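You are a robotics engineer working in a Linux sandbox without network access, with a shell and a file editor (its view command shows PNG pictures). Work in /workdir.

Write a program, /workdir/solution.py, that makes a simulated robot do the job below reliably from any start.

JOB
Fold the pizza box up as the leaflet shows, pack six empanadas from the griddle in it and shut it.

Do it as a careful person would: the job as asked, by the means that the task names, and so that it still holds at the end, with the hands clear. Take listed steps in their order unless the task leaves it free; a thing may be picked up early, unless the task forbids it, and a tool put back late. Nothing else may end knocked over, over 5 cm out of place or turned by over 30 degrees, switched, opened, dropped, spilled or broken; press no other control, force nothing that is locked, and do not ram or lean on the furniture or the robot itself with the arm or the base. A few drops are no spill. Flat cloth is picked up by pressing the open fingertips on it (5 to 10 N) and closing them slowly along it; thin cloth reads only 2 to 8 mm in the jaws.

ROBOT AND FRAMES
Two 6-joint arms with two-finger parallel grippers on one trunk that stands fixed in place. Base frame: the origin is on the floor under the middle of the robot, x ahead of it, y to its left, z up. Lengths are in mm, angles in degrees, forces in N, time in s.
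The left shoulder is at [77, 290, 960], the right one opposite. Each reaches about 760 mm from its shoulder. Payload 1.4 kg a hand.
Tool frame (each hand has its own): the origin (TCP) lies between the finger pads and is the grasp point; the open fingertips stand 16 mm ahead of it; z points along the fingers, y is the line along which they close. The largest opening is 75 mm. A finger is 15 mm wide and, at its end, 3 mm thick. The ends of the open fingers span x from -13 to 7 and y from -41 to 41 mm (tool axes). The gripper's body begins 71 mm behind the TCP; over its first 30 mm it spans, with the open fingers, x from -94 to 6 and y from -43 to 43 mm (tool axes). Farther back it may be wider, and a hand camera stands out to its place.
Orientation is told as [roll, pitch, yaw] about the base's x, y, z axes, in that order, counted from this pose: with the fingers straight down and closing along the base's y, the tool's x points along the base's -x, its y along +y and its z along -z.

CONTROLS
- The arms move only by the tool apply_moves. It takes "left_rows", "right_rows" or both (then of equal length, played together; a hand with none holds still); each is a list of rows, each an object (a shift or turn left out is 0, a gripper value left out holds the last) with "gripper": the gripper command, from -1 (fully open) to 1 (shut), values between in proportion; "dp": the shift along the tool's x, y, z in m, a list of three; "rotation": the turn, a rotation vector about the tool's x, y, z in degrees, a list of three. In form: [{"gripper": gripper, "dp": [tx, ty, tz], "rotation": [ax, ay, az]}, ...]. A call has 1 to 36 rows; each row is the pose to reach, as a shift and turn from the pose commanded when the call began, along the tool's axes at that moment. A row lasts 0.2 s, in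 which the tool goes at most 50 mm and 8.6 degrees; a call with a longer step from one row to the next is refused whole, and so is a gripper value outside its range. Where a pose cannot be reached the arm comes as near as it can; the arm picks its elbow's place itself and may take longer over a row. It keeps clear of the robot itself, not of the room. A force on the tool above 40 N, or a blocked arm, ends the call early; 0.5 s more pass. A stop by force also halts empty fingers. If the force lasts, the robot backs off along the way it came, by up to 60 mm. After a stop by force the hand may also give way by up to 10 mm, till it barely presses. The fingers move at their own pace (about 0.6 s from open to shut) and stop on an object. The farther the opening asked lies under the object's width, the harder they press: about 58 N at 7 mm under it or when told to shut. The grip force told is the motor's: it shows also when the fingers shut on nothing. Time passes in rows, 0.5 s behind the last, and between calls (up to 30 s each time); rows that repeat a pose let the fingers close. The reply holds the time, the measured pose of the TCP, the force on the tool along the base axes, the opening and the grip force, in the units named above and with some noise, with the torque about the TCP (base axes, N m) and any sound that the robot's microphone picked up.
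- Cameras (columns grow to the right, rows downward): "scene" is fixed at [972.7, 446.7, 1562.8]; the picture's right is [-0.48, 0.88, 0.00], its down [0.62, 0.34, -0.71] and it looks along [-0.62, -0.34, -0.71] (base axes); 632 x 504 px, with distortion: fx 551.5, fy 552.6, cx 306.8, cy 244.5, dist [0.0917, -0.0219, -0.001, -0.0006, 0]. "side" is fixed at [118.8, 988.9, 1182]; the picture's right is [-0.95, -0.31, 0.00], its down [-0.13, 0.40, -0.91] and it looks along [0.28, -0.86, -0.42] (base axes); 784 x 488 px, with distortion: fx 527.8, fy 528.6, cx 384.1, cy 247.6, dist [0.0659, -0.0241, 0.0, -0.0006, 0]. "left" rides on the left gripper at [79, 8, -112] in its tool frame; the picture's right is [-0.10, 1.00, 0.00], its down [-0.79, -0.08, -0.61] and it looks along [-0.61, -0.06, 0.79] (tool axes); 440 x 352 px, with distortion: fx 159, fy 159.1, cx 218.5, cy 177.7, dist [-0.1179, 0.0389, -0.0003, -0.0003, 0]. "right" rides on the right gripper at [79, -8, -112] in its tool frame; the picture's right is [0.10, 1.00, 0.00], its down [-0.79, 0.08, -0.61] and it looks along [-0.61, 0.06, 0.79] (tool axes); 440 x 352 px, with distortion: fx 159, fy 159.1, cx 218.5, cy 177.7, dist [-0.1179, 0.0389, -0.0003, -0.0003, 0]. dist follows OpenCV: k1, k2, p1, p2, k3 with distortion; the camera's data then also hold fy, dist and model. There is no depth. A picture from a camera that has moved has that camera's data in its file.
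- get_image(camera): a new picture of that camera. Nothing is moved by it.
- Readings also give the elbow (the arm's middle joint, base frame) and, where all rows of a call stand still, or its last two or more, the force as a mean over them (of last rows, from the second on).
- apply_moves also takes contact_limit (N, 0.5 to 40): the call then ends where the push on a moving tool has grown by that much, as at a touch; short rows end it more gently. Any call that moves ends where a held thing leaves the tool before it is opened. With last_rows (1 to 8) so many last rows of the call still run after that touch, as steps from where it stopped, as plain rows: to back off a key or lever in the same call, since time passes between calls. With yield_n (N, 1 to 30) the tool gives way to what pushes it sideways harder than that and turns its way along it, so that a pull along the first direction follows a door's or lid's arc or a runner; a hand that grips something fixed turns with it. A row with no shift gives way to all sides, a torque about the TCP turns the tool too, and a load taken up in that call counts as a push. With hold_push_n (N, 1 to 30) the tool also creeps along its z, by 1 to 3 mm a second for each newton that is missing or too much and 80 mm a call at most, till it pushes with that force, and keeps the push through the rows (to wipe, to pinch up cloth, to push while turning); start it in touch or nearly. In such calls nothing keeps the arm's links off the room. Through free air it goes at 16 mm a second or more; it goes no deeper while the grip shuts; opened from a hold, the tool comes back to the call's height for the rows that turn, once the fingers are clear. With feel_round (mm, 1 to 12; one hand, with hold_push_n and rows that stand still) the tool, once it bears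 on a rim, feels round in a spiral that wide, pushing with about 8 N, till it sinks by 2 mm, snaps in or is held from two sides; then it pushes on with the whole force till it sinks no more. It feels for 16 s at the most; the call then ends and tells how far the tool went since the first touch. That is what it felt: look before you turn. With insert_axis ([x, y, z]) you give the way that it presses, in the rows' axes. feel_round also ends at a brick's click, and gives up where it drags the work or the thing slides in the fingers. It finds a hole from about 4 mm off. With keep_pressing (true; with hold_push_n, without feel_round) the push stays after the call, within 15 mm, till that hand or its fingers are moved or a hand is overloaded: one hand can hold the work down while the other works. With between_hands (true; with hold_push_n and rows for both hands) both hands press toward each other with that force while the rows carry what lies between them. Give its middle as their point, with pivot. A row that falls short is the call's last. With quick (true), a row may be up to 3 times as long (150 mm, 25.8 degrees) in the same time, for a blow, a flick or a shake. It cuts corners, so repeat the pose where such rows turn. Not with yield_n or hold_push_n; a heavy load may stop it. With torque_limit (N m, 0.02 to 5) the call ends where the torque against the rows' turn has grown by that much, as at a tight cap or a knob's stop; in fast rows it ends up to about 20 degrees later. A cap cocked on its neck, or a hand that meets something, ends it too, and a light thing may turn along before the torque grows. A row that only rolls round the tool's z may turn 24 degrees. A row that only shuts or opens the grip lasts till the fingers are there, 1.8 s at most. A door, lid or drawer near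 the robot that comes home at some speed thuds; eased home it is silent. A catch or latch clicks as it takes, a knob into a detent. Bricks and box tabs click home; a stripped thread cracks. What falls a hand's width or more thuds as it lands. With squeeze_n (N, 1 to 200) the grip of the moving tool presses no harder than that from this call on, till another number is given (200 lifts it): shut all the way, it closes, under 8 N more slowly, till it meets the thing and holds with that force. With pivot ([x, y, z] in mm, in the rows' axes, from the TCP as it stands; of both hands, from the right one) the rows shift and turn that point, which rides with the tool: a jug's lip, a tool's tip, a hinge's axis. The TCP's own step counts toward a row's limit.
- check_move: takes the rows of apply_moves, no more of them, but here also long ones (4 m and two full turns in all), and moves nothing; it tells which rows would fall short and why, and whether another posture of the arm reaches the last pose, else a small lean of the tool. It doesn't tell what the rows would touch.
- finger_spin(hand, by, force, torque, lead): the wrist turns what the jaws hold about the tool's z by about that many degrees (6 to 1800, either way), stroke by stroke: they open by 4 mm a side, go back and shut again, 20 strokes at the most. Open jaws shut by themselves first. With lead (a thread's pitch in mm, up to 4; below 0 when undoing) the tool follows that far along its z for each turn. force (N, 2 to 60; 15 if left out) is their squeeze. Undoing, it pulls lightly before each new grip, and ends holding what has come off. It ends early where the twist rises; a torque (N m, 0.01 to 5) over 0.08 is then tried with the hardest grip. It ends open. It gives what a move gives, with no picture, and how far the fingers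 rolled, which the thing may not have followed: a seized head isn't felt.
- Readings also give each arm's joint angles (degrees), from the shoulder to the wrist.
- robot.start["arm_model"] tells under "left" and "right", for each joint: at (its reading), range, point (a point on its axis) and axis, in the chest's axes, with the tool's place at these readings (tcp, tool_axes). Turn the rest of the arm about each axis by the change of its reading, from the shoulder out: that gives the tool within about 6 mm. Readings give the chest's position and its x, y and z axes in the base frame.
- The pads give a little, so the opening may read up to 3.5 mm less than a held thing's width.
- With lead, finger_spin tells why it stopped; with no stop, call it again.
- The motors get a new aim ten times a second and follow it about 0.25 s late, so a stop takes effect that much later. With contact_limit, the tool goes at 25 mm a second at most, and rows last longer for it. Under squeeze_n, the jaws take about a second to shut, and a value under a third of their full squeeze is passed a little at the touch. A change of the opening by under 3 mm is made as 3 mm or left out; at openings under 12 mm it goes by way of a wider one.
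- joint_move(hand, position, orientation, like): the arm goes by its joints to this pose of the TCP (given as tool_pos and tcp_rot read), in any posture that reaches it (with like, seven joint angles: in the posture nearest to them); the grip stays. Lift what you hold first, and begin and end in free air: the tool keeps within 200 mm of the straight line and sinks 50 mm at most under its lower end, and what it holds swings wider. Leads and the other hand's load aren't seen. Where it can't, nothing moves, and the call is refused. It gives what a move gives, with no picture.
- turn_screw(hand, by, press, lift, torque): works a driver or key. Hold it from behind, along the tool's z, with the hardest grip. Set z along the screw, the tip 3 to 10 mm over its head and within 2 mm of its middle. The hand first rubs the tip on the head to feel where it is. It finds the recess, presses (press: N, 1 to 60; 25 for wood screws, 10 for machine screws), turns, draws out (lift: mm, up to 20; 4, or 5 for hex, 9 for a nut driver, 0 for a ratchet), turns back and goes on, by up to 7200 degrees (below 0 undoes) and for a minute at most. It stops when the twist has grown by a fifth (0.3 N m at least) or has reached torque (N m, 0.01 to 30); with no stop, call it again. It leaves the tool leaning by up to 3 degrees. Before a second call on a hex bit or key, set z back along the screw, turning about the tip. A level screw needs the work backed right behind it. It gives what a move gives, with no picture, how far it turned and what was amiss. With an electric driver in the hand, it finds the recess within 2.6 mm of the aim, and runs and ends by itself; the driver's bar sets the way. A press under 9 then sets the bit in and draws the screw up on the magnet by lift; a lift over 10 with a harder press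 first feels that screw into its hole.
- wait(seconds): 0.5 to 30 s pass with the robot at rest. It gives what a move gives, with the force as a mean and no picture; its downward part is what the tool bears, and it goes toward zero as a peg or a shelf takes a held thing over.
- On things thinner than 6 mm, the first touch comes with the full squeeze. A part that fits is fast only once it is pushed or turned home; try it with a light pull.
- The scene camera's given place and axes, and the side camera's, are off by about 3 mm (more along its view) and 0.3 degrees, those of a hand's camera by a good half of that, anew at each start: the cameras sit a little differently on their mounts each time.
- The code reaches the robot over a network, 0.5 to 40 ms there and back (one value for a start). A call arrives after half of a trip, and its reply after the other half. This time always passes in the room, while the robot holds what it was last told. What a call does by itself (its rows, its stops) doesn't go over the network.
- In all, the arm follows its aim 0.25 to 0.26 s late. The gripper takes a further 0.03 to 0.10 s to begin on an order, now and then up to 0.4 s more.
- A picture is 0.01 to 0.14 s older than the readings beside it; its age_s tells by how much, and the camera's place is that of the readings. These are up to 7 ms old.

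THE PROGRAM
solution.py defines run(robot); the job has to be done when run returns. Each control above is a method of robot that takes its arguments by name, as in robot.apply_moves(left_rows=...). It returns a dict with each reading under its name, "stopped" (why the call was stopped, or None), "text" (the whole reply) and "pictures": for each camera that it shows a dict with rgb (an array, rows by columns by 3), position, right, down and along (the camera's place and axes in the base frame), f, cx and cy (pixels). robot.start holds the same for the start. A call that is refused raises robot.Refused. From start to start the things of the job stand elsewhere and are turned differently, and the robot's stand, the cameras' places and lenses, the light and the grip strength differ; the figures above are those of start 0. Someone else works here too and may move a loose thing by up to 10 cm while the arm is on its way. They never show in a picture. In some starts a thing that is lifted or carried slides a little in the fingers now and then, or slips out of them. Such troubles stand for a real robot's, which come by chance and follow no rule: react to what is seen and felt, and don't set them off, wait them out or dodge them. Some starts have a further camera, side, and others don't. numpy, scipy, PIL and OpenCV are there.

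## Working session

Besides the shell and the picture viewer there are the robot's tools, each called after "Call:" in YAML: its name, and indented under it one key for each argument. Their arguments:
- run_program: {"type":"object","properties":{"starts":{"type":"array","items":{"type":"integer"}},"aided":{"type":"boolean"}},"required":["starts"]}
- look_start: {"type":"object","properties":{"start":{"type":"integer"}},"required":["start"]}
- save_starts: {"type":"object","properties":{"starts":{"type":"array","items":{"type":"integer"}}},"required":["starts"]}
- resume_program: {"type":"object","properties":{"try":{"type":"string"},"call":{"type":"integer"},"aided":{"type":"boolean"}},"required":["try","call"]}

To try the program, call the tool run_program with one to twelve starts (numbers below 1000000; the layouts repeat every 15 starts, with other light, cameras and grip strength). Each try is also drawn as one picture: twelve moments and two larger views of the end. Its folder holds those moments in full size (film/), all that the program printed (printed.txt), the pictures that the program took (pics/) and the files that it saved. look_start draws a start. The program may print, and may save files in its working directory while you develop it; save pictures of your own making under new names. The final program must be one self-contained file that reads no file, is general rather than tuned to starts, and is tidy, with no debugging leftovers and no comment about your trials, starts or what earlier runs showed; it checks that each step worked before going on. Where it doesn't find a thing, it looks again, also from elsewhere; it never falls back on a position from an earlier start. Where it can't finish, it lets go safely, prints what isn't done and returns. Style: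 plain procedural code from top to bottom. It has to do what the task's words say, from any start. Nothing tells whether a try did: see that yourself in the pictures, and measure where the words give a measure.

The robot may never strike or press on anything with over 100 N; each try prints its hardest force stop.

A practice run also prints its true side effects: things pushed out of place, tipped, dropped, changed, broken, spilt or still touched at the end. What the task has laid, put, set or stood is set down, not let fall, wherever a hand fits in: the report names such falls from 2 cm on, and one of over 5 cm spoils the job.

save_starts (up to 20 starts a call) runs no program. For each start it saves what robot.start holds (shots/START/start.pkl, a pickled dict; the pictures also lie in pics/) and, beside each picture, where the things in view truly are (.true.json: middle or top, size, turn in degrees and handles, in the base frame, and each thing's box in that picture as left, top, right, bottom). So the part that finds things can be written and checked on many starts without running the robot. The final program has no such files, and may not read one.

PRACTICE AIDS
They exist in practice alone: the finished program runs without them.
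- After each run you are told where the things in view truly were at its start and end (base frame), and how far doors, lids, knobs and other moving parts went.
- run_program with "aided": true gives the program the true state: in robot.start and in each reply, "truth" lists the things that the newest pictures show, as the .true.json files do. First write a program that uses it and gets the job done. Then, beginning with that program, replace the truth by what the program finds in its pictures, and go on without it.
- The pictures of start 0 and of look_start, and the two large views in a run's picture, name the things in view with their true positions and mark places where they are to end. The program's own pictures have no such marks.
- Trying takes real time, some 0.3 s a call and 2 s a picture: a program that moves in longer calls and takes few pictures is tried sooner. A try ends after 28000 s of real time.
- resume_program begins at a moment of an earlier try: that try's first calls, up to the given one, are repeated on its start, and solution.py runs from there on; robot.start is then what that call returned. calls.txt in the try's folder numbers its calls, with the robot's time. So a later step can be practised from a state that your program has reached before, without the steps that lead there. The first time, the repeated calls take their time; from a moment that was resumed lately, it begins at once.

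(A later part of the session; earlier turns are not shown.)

```bash
cd /workdir; cat dev/fold.py dev/f2.py
```

```text
from ex import *
Z=np.array([0,0,-1.])
def G(w): return 1-w/37.5
sin=lambda a: np.sin(np.radians(a)); cos=lambda a: np.cos(np.radians(a))
def shift(h,at,d,psi=0):
    at=np.array([*at,3.]); d=np.array([*d,0.]); R=ori(psi); n=d/np.linalg.norm(d)
    mv(h,(at+[0,0,70],R,75),(at+[0,0,10],R,75),(at,R,75,0,None,8*Z),step=15)
    mv(h,(at+d,R,75,0,None,8*Z+5*n),step=10)
    mv(h,(at+d,R,75,0,None,8*Z),(at+d+[0,0,70],R,75),step=15); snap(h); wait(.5); setbox()
class Flap:
    def __init__(s,h,hinge,psi,name,L,pitch=0,flip=1):
        s.h,s.name,s.L=h,name,L; s.e=np.array([*hinge,0.]); s.d=rz(psi)@[0,1,0]; s.o=flip
        s.O=lambda a: ori(psi,a,pitch)@rz(0 if flip>0 else 180); s.zt=6*abs(sin(pitch))
    def P(s,x,z): return s.e+x*s.d+[0,0,z+s.zt]
def crack(f,D=22,sq=16,top=24,turn=5):
    h,O,o,L=f.h,f.O,f.o,f.L; x=L*cos(angle(f.name))+4
    mv(h,(f.P(x-75,70),O(0),75,-o),squeeze_n=sq)
    mv(h,(f.P(x-75,14),O(-2.3),75,-o),(f.P(x-75,2),O(-2.3),75,-o,None,D*Z,2*Z),step=12)
    mv(h,(f.P(x-75,2),O(-2.3),70,-o,0.0,D*Z,2*Z),tag='close')
    w=S['r'][h+'_gripper_width']
    mv(h,(f.P(x-75,2),O(top),w-2,-o,0.,D*Z),turn=turn,tag='crack')
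    mv(h,(f.P(x-75,2),O(top),75,-o,None,5*Z),(f.P(x-75,8),O(0),75,-o),(f.P(x-75,70),O(0),75,-o),turn=8); snap(h); wait(.5,'rest'); setbox()
def grab(f,sq=30,al=42):
    h,O,o,L=f.h,f.O,f.o,f.L; t0=angle(f.name); s=min(28,L*sin(t0)-1); plog('--- grab',f.name,t0,s)
    X=lambda t: L*cos(t)+1.5*sin(t); Zt=lambda t: 1.5+L*sin(t)-1.5*cos(t)-s; Wd=lambda t: s*cos(t)/sin(t)+3/sin(t)
    mv(h,(f.P(X(t0)+5,70),O(0),75,o),squeeze_n=sq)
    mv(h,(f.P(X(t0)+5,max(Zt(t0),0)),O(-3),75,o,None,1*Z),step=15,tag='in')
    w0=min(70,Wd(t0)+2)
    mv(h,(f.P(X(t0),max(Zt(t0),0)),O(-3),w0,o,None,1*Z),(f.P(X(t0)-1,max(Zt(t0),0)),O(-3),w0,o,None,1*Z),step=3,tag='near')
    ts=t0+(90-t0)*np.linspace(0,1,9)[1:]**1.5; way=[(f.P(X(t),Zt(t)),O(0),Wd(t),o,G(Wd(t)-2) if t<80 else 1,2*Z) for t in ts]
    mv(h,*way[:3],tag='th%.0f'%ts[2]); mv(h,*way[3:6],tag='th%.0f'%ts[5]); mv(h,*way[6:],way[-1],tag='th90')
    r=L-s; T=lambda t,r=r: f.P(r*cos(t)+1.5*sin(t),1.5+r*sin(t)-1.5*cos(t))
    mv(h,*[(T(90+a),O(a),3,o,1,3*Z) for a in np.linspace(0,al,8)[1:]],tag='rolled',turn=8); snap(h)
    t=90+al; zt=T(t)[2]-f.zt; way=[]
    for a in np.linspace(al,np.degrees(np.arcsin((zt-7)/75)),6):
        way.append((T(t),O(a),min(75,(zt-7)/sin(a)),o,None,8*Z))
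    mv(h,*way,turn=8,tag='opened')
    way=[(T(x),O(np.degrees(np.arcsin(max(0,T(x)[2]-f.zt-7)/75))),75,o,None,12*Z) for x in np.linspace(t,178,7)[1:]]
    mv(h,*way,turn=8,tag='flat'); snap(h)
    mv(h,*[(T(x,r),O(12),75,o) for x in(150,120,100)],(f.P(40,r),O(5),75,o),(f.P(40,90),O(0),75,o),turn=8,step=15); snap(h); wait(.5,'rest'); setbox()
def foldup(f,goal=80):
    plog('=====',f.name)
    for i in range(5):
        a=angle(f.name)
        if a>goal: break
        crack(f) if a<13 else grab(f)
def lean(h,tip,psi=None,least=0,room=22):
    "hand pointing away from its shoulder, leaning no more than needed"
    p=B['c']+B['R']@np.array(tip,float); d=p-[60,-300*SG[h],0]
    az=np.degrees(np.arctan2(d[1],d[0])-np.arctan2(B['R'][1,0],B['R'][0,0]))
    for t in range(least,55,3):
        R=rz(az)@ry(-t)@rz(0 if psi is None else psi-az)@R0
        a,A=reading(h,p-B['R']@R@[0,0,16],B['R']@R); q=ik(h,a,A)
        if q[2]>25+room: break
    return R,t
def hold(h,uv,F=22,least=0):
    R,t=lean(h,[*uv,3],least=least); z=3+6*sin(t); plog('hold',h,uv,t); HOLD[h]=(uv,R,z)
    mv(h,([*uv,90],R,75)); mv(h,([*uv,z+12],R,75),([*uv,z],R,75,0,None,F*Z),step=15,tag='held')
def letgo(h,up=90):
    uv,R,z=HOLD.pop(h); mv(h,([*uv,z],R,75),([*uv,up],R,75),step=20)
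def arcfold(f,top=172,k=0.005):
    h,O,o,L=f.h,f.O,f.o,f.L; t0=angle(f.name); s0=min(18,L*sin(t0)-4); plog('--- arc',f.name,t0,s0)
    X=lambda t: L*cos(t)+1.5*sin(t); Ez=lambda t: 1.5+L*sin(t)-1.5*cos(t); r=L-18
    M=lambda t: k*min(t-t0,0.424*t+7)*1000
    T=lambda t: f.P(r*cos(t)+1.5*sin(t),1.5+r*sin(t)-1.5*cos(t)); N=lambda t: -f.d*sin(t)-Z*cos(t)
    mv(h,(f.P(X(t0)+9,70),O(0),75,o)); mv(h,(f.P(X(t0)+9,Ez(t0)-s0),O(0),75,o),step=20,tag='in')
    way=[(f.P(X(t0),Ez(t0)-s0),O(0),75,o,None,-3*f.d)]
    for t in np.arange(t0,90,8):
        s=np.interp(t,[50,90],[s0,18]); way.append((f.P(X(t),Ez(t)-s),O(0),75,o,None,-4*f.d-Z*np.interp(t,[50,80],[2,0])))
    mv(h,*way[:5],step=6,tag='a'); 
    if way[5:]: mv(h,*way[5:],step=8,tag='b')
    way=[(T(t),O(0),75,o,None,N(t)*M(t)/r) for t in np.linspace(95,top,9)]
    mv(h,*way[:4],tag='c'); mv(h,*way[4:7],tag='d'); mv(h,*way[7:],way[-1],tag='e'); snap(h)
    mv(h,*[(T(t),O(0),75,o) for t in(150,120,90)],(f.P(20,r+5),O(0),75,o),(f.P(20,90),O(0),75,o),step=15); snap(h); wait(.5,'rest'); setbox()
def foldup(f,top=172,k=0.005):
    plog('=====',f.name)
    for i in range(4):
        if angle(f.name)>13: break
        crack(f)
    arcfold(f,top,k)
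def crack2(f,a=8,D=16,F2=4,sq=11,top=33,turn=7):
    h,O,o,L=f.h,f.O,f.o,f.L; t0=angle(f.name); w=a+L*cos(t0)+6; r0=-np.degrees(3/w)
    plog('--- crack2',f.name,a,D,F2,sq,top,turn)
    mv(h,(f.P(-a,70),O(0),w,-o),squeeze_n=sq)
    mv(h,(f.P(-a,14),O(r0),w,-o),(f.P(-a,2),O(r0),w,-o,None,D*Z,F2*Z),step=12)
    mv(h,(f.P(-a,2),O(r0),w-6,-o,1,D*Z,F2*Z),tag='close')
    w=S['r'][h+'_gripper_width']
    mv(h,(f.P(-a,2),O(top),w-1,-o,1,D*Z),turn=turn,tag='crack')
    mv(h,(f.P(-a,2),O(top),75,-o,None,5*Z),(f.P(-a-12,8),O(top/2),75,-o),(f.P(-a-12,70),O(0),75,-o),turn=8); snap(h); wait(.5,'rest'); setbox()
FL=dict(RS=Flap('left',(101.5,40),-90,'right side',51.8),LS=Flap('left',(-101.5,60),90,'left side',51.8,flip=-1),
 RW=Flap('left',(97.1,255),-90,'right lid wing',44),LW=Flap('left',(-97.1,255),90,'left lid wing',44,flip=-1),LF=Flap('left',(0,346),0,'lid flap',44.3),
 IW=Flap('right',(0,-159.3),180,'inner wall',50.2,flip=-1))
def lift1(f,mode,P=8,lead=5,top=40,steps=(8,16,24,32,40)):
    h,L=f.h,f.L; plog('--- lift1',f.name,mode,P,lead); psi=np.degrees(np.arctan2(f.d[1],f.d[0]))-90
    O=(lambda a: ori(psi,a)@rz(90)@np.eye(3)) if mode=='x' else f.O
    if mode=='x' and (O(0)[:,0]@f.d)>0: O=lambda a: ori(psi,a)@rz(-90)
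    half=6 if mode=='x' else 3
    def T(t,dx=0,dz=0):
        a=t+lead; c=f.P(L*cos(t)+dx,L*sin(t)+dz); return c+half*(f.d*cos(a)-Z*sin(a))
    mv(h,(T(0,7,70),O(lead),0),squeeze_n=200); snap(h)
    mv(h,(T(0,7,12),O(lead),0),(T(0,7),O(lead),0,0,None,4*Z),step=12,tag='down')
    mv(h,(T(0),O(lead),0,0,None,4*Z-P*f.d),step=6,tag='push')
    t0=0
    for t1 in steps:
        mv(h,*[(T(t),O(t+lead),0,0,None,-P*(f.d*cos(t)-Z*sin(t))+min(2.5,t/6)*(-f.d*sin(t)-Z*cos(t))) for t in np.linspace(t0,t1,int((t1-t0)/4)+1)[1:]],tag='t%d'%t1); t0=t1
    mv(h,(T(t0,12),O(t0+lead),0),(T(t0,15,50),O(10),0)); snap(h); wait(.5,'rest'); setbox()
def crack3(f,D=16,F2=6,top=36,n=5,aend=8):
    h,O,o,L=f.h,f.O,f.o,f.L; t0=angle(f.name); plog('--- crack3',f.name,D,F2,top,n)
    x0=L*cos(t0); r0=-2.3
    mv(h,(f.P(x0+4-75,70),O(0),75,-o),squeeze_n=200)
    mv(h,(f.P(x0+4-75,14),O(r0),75,-o),(f.P(x0+4-75,2),O(r0),75,-o,None,D*Z,F2*Z),step=12)
    a0=min(67-x0,aend+12)
    mv(h,(f.P(-a0,2),O(r0),a0+x0,-o,G(a0+x0-1.5),D*Z,F2*Z),tag='close')
    way=[]
    for s in np.linspace(0,1,n+1)[1:]:
        t=top*s; a=a0+(aend-a0)*s; dx,dz=a+L*cos(t),L*sin(t); w=np.hypot(dx,dz)
        way.append((f.P(-a,2),O(r0+np.degrees(np.arctan2(dz,dx))),w,-o,G(w-1.5),(D+2)*Z))
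    mv(h,*way,turn=8.5,tag='crack'); R=way[-1][1]
    mv(h,(f.P(-a,2),R,75,-o,None,5*Z),(f.P(-a-12,8),O(15),75,-o),(f.P(-a-12,70),O(0),75,-o),turn=8); snap(h); wait(.5,'rest'); setbox()
def tipnow(h,f):
    p,R=true(h); return (p+R@[0,f*S['r'][h+'_gripper_width']/2,16]-B['c'])@B['R']
def crack4(f,D=18,Fi=4,sq=13,top=36,turn=3,a=16):
    h,O,o,L=f.h,f.O,f.o,f.L; t0=angle(f.name); plog('--- crack4',f.name,D,Fi,sq,top,turn,a)
    x0=L*cos(t0); w=min(75,a+x0+7); r0=-np.degrees(3/w); P=f.P(x0+7-w,3)
    mv(h,(P+[0,0,67],O(0),w,-o),squeeze_n=sq)
    mv(h,(P+[0,0,10],O(r0),w,-o),(P,O(r0),w,-o,None,3*Z,3*Z),step=12,tag='land')
    P=tipnow(h,-o)
    mv(h,(P,O(r0),w,-o,None,D*Z,3*Z-2*f.d),(P,O(r0),w-7,-o,1,D*Z,3*Z-Fi*f.d),tag='close')
    w=S['r'][h+'_gripper_width']; P=tipnow(h,-o); a=w-x0; way=[]
    for t in np.arange(turn,top+1,turn)*1.0:
        dx,dz=a+L*cos(max(t,t0)),L*sin(t)
        way.append((P,O(r0+np.degrees(np.arctan2(dz,dx))),np.hypot(dx,dz),-o,1,D*Z,-Fi*f.d))
    mv(h,*way,turn=8.5,tag='crack'); R=way[-1][1]
    mv(h,(P,R,75,-o,None,5*Z),(P-8*f.d+[0,0,6],O(15),75,-o),(P-8*f.d+[0,0,67],O(0),75,-o),turn=8); snap(h); wait(.5,'rest'); setbox()
def foldup(f,top=140,k=0.005):
    plog('=====',f.name)
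    for i in range(4):
        if angle(f.name)>9: break
        crack4(f,top=36)
    arcfold(f,top,k)
SS=np.linspace(0,66,23)
FING=np.array([[x,y*np.interp(s,[0,16,71],[3,7,22])*(1 if x>0 else .6),-s] for s in SS for x in(6,np.interp(s,[0,16,44,66],[-6,-20,-50,-94])) for y in(-1,1)])
def reachout(R,d,up):
    P=FING@R.T; return (P[P[:,2]<up]@d).max()
def ear(h,su,sv,R,top=140,r=40,zt=24):
    nm=('right' if su>0 else 'left'); sg=angle(nm+' side'); name=nm+(' back ear' if sv>0 else ' front ear'); plog('=====',name,sg)
    e=np.array([su*cos(sg),0,sin(sg)]); n=np.array([-su*sin(sg),0,cos(sg)]); v=np.array([0,sv,0.]); H=np.array([su*101.5,sv*98.2,1.5])+zt*e
    def T(t,gap=0):
        m=sin(t)*v-cos(t)*n; return H+r*(cos(t)*v+sin(t)*n)+m*(1.5+gap+reachout(R,-m,50-zt))
    m=lambda t: sin(t)*v-cos(t)*n
    t0=angle(name)
    mv(h,(T(t0,10)+[0,0,60],R,0),squeeze_n=200); mv(h,(T(t0,10),R,0),tag='in')
    ts=np.linspace(t0,top,15); way=[(T(t),R,0,0,None,-m(t)*(0.5+t/100)) for t in ts]
    mv(h,*way[:8],tag='half'); mv(h,*way[8:],way[-1],tag='top'); snap(h)
    mv(h,*[(T(t,2),R,0) for t in(120,100,80)],(T(70,8),R,0),(T(70,8)+[0,0,60],R,0)); snap(h); wait(.5,'rest'); setbox()
def recover(h,g=-1):
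    p,R=cmd[h]; play({h:[(p,R,g),(p,R,g),(p+[0,0,70],R,g)]},quiet=True); cmd[h]=pose(S['r'],h); snap(h); wait(.5,'recovered'); setbox()
def foldup(f,top=140,k=0.005):
    plog('=====',f.name)
    for i in range(4):
        if angle(f.name)>9: break
        try: crack4(f,top=36)
        except Far: recover(f.h)
    arcfold(f,top,k)
def grab2(f,al=0,D=6,sq=45):
    h,O,o,L=f.h,f.O,f.o,f.L; t0=angle(f.name); s=min(26,L*sin(t0)-1); plog('--- grab2',f.name,t0,s)
    X=lambda t: L*cos(t)+1.5*sin(t); Zt=lambda t: 1.5+L*sin(t)-1.5*cos(t)-s; Wd=lambda t: s*cos(t)/sin(t)+3/sin(t)
    w0=min(75,Wd(t0)+18); low=Zt(t0)<4; r0=-2.3*low
    mv(h,(f.P(X(t0)+8,70),O(0),w0,o),squeeze_n=sq)
    mv(h,(f.P(X(t0)+8,Zt(t0)+10),O(r0),w0,o),(f.P(X(t0)+8,Zt(t0)),O(r0),w0,o,None,low*3*Z),step=15,tag='in')
    ts=np.degrees(np.arctan2(s,np.linspace(s/np.tan(np.radians(t0)),0,11)))
    way=[(f.P(X(t),Zt(t)),O(0),Wd(t),o,G(Wd(t)-3) if t<89 else 1,(D if low else 2)*Z) for t in ts]
    mv(h,*way[:6],tag='th%.0f'%ts[5]); mv(h,*way[6:],way[-1],tag='th90')
    r=L-s; T=lambda t,r=r: f.P(r*cos(t)+1.5*sin(t),1.5+r*sin(t)-1.5*cos(t))
    if al:
        way=[(T(90+a),O(a),3,o,1,3*Z) for a in np.linspace(0,al,8)]
        mv(h,*way[1:],tag='rolled',turn=8); mv(h,*way[-2::-1],tag='back',turn=8)
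    mv(h,(f.P(10,r),O(0),60),(f.P(12,r),O(0),60),(f.P(20,75),O(0),60),step=20); snap(h); wait(.5,'rest'); setbox()
def foldup(f,al=45):
    plog('=====',f.name)
    for i in range(7):
        a=angle(f.name)
        if a>60: break
        try: crack4(f) if a<9 else grab2(f,al*(a>28))
        except Far: recover(f.h)
FL['IW']=Flap('left',(0,-159.3),180,'inner wall',50.2,flip=-1)
from front import *
import model as M
def hingelift(top=30,v=50):
    h='left'; plog('--- hingelift'); sg=angle('right side'); P=np.array([101.5,v,20.]); H=np.array([0,-101.5,1.5])
    R=ry(-8)@ori(-90); mv(h,(P+[0,0,70],R,50),squeeze_n=40); mv(h,(P,R,50),*[(P,R,3,0,1)]*5,tag='grip')
    way=[(H+rx(t)@(P-H),rx(t)@R,3,0,1,np.array([0,0,3*min(1,t/12)])) for t in np.linspace(0,top,9)]
    mv(h,*way,tag='up'); snap(h); wait(4,'dw'); mv(h,*[w[:5] for w in way[::-1]],tag='down')
    mv(h,*[(P,R,50)]*3,(P+[0,0,80],R,50)); snap(h); wait(.5,'rest'); setbox()
def C(t1,f,r=36):
    t=t1+f; k=np.clip((f-20)/70,0,1); a=np.array([-cos(t1),sin(t1)])*51.2+[0,1.5]; w=t1+min(f,90)
    return a+6.6*np.array([-cos(w),sin(w)])+r*np.array([-cos(t),sin(t)])-3.5*np.array([sin(t),cos(t)])
def sweep(u=-10,p=-28):
    h='right'; plog('--- sweep'); O=lambda l: ori(0,l,p); t0=angle('front wall'); zt=1.7+6*sin(-p)*cos(45)
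    def E(t,s=18): return FP(-108*cos(t)+s*sin(45)-5,max(zt,108*sin(t)-s*cos(45)),u)
    mv(h,(FP(-128,70,u),O(45),0),squeeze_n=60); mv(h,(FP(-128,zt+2,u),O(45),0),(E(t0),O(45),0),step=12,tag='in')
    N=lambda t: np.array([0,sin(t),cos(t)])
    mv(h,*[(E(t),O(45),0,0,None,N(t)*3*min(1,(t-t0)/12)) for t in np.linspace(t0,45,6)],step=8,tag='45'); snap(h)
    def way(t1,f,l,w,F,F2=None): return (FP(*C(t1,f),u),O(l),w,1,None,F*N(t1+f),F2)
    for i,a in enumerate(((58,10,45,0,3),(72,10,45,0,3),(88,12,45,15,3.5),(92,30,45,30,5),(92,50,42,42,5.5),(91,70,36,48,5.5),(90,90,30,48,5.5))):
        track(h,[way(*a)],'%d/%d'%a[:2],step=8,reset=i==0,gain=.5); snap(h)
    snap('side'); mark('roll')
    for f,l,D,Fv in((105,24,7,1),(120,18,8,2),(135,12,8,3),(150,6,7,4),(165,0,5,4)):
        U=C(90,f,32); w=(U[0]+2)/cos(l)
        track(h,[(FP(*U,u),O(l),w,1,None,D*Z,[0,Fv,0])],tag='phi%d'%f,step=4,turn=3,gain=.5); snap(h)
    snap('side')
    mv(h,*[(FP(8,24,u),O(0),10,1,1,3*Z,[0,1,0])]*5,tag='shut'); snap(h); snap('side')
    mv(h,*[(FP(20,20,u),O(0),40,1)]*3,tag='open'); mv(h,(FP(20,100,u),O(0),40,1)); snap(h); snap('side'); wait(.5,'rest')
def hold2(h,uv,t,psi,F=20,w=0):
    R=leanR(h,[*uv,3],t,psi); z=3+6*abs(R[2,0])+(w/2+1)*abs(R[2,1]); HOLD[h]=(uv,R,z,w)
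    mv(h,([*uv,90],R,w),squeeze_n=200); mv(h,([*uv,z+12],R,w),([*uv,z-1],R,w),([*uv,z-2],R,w),([*uv,z-2],R,w,0,None,F*Z/3),([*uv,z-2],R,w,0,None,F*Z),step=15,tag='held')
def hingelift(top=30,v=50,D=20):
    h='left'; plog('--- hingelift'); P=np.array([101.5,v,20.]); H=np.array([0,-101.5,1.5])
    R=ry(-1)@ori(-90); mv(h,(P+[0,0,70],R,50),squeeze_n=25); mv(h,(P,R,50),*[(P,R,3,0,1)]*5,tag='grip')
    way=[(H+rx(t)@(P-H),ry(-t/6)@rx(t*.8)@R,3,0,1,np.array([0,0,3*min(1,t/12)])) for t in np.linspace(0,top,9)]
    mv(h,*way,tag='up'); snap(h); wait(4,'dw'); mv(h,*[w[:5] for w in way[:2:-1]],tag='down'); letgo2('right')
    mv(h,*[w[:5] for w in way[2::-1]],(P,R,3,0,1,D*Z),tag='pressed',squeeze_n=200)
def nudge(f,top=100):
    h,O,o=f.h,f.O,f.o; r=36; T=lambda t: f.P(r*cos(t)+1.5*sin(t),1.5+r*sin(t)-1.5*cos(t))
    mv(h,(f.P(30,80),O(0),0)); mv(h,(f.P(30,35),O(0),0),(T(top)+3*f.d,O(0),0,0,None,-2*f.d),step=10,tag='nudged'); mv(h,(f.P(30,35),O(0),0),(f.P(30,90),O(0),0),step=10); wait(.5,'rest')
def sweep(u=-10,p=-28):
    h='right'; plog('--- sweep'); O=lambda l: ori(0,l,p); t0=angle('front wall'); zt=1.7+6*sin(-p)*cos(45)
    def E(t,s=18): return FP(-108*cos(t)+s*sin(45)-5,max(zt,108*sin(t)-s*cos(45)),u)
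    mv(h,(FP(-128,70,u),O(45),0),squeeze_n=60); mv(h,(FP(-128,zt+2,u),O(45),0),(E(t0),O(45),0),step=12,tag='in')
    N=lambda t: np.array([0,sin(t),cos(t)])
    mv(h,*[(E(t),O(45),0,0,None,N(t)*3*min(1,(t-t0)/12)) for t in np.linspace(t0,45,6)],step=8,tag='45'); snap(h)
    def way(t1,f,l,w,F,F2=None): return (FP(*C(t1,f),u),O(l),w,1,None,F*N(t1+f),F2)
    for i,a in enumerate(((58,10,45,0,3),(72,10,45,0,3),(88,12,45,15,3.5),(90,30,45,30,5),(90,50,42,42,5.5),(90,70,36,48,5.5),(90,90,30,48,5.5))):
        track(h,[way(*a)],'%d/%d'%a[:2],step=8,reset=i==0,gain=.5); snap(h); a[1]>20 and (snap('side'),wait(.5,''))
    mark('roll')
    for f,l,D,Fv in((105,24,7,1),(120,18,8,2),(135,12,8,3),(150,6,7,4),(165,0,5,4)):
        U=C(90,f,32); w=(U[0]+2)/cos(l)
        e=track(h,[(FP(*U,u),O(l),w,1,None,D*Z,[0,Fv,0])],tag='phi%d'%f,step=4,turn=3,gain=.5); snap(h)
        if e[2]>20: raise Far()
    snap('side')
    mv(h,*[(FP(8,24,u),O(0),10,1,1,3*Z,[0,1,0])]*5,tag='shut'); snap(h); snap('side')
    mv(h,*[(FP(20,20,u),O(0),40,1)]*3,tag='open'); mv(h,(FP(20,100,u),O(0),40,1)); snap(h); snap('side'); wait(.5,'rest')
def lock(u=-10,p=-28):
    h='right'; O=lambda l: ori(0,l,p); way=[]
    for f,l,D,Fv,r in((105,24,7,1,32),(120,18,7,2,35),(135,12,7,3,39),(150,5,6,4,43)):
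        U=C(90,f,r); w=(U[0]+2)/cos(l); way.append((FP(*U,u),O(l),w,1,None,D*Z,[0,Fv,0]))
    mv(h,*way,step=6,turn=3,tag='150')
    mv(h,(FP(28,6,u),O(0),31,1,None,6*Z,[0,2,0]),step=6,tag='low')
    mv(h,*[(FP(8,6,u),O(0),10,1,1,2*Z,[0,1,0])]*6,tag='shut',squeeze_n=200); snap(h); snap('side')
    mv(h,*[(FP(20,10,u),O(0),34,1)]*3,tag='open'); mv(h,(FP(20,100,u),O(0),34,1)); snap(h); snap('side'); wait(.5,'rest')
def lock(u=-10,p=-28):
    h='right'; O=lambda l: ori(0,l,p)
    def way(f,l,D,Fv,r):
        U=C(90,f,r); w=(U[0]+2)/cos(l); return (FP(*U,u),O(l),w,1,None,D*Z,[0,Fv,0])
    mv(h,way(100,15,7,2,38),way(110,0,8,4,42),step=6,turn=4,tag='110')
    mv(h,way(122,-3,10,5,43),way(135,-3,12,5,44),step=6,tag='135')
    for D in(13,17,21):
        mv(h,(FP(29,6,u),O(-3),32,1,None,D*Z,[0,5,0]),step=6,tag='low')
        if tipnow(h,1)[2]<10: break
    mv(h,(FP(29,6,u),O(-3),32,1,None,3*Z,[0,5,0]),*[(FP(8,6,u),O(0),10,1,1,0*Z,[0,3,0])]*6,tag='shut',squeeze_n=200,step=8); snap(h); snap('side')
    mv(h,*[(FP(20,10,u),O(0),34,1)]*3,tag='open'); mv(h,(FP(20,100,u),O(0),34,1)); snap(h); snap('side'); wait(.5,'rest')
```

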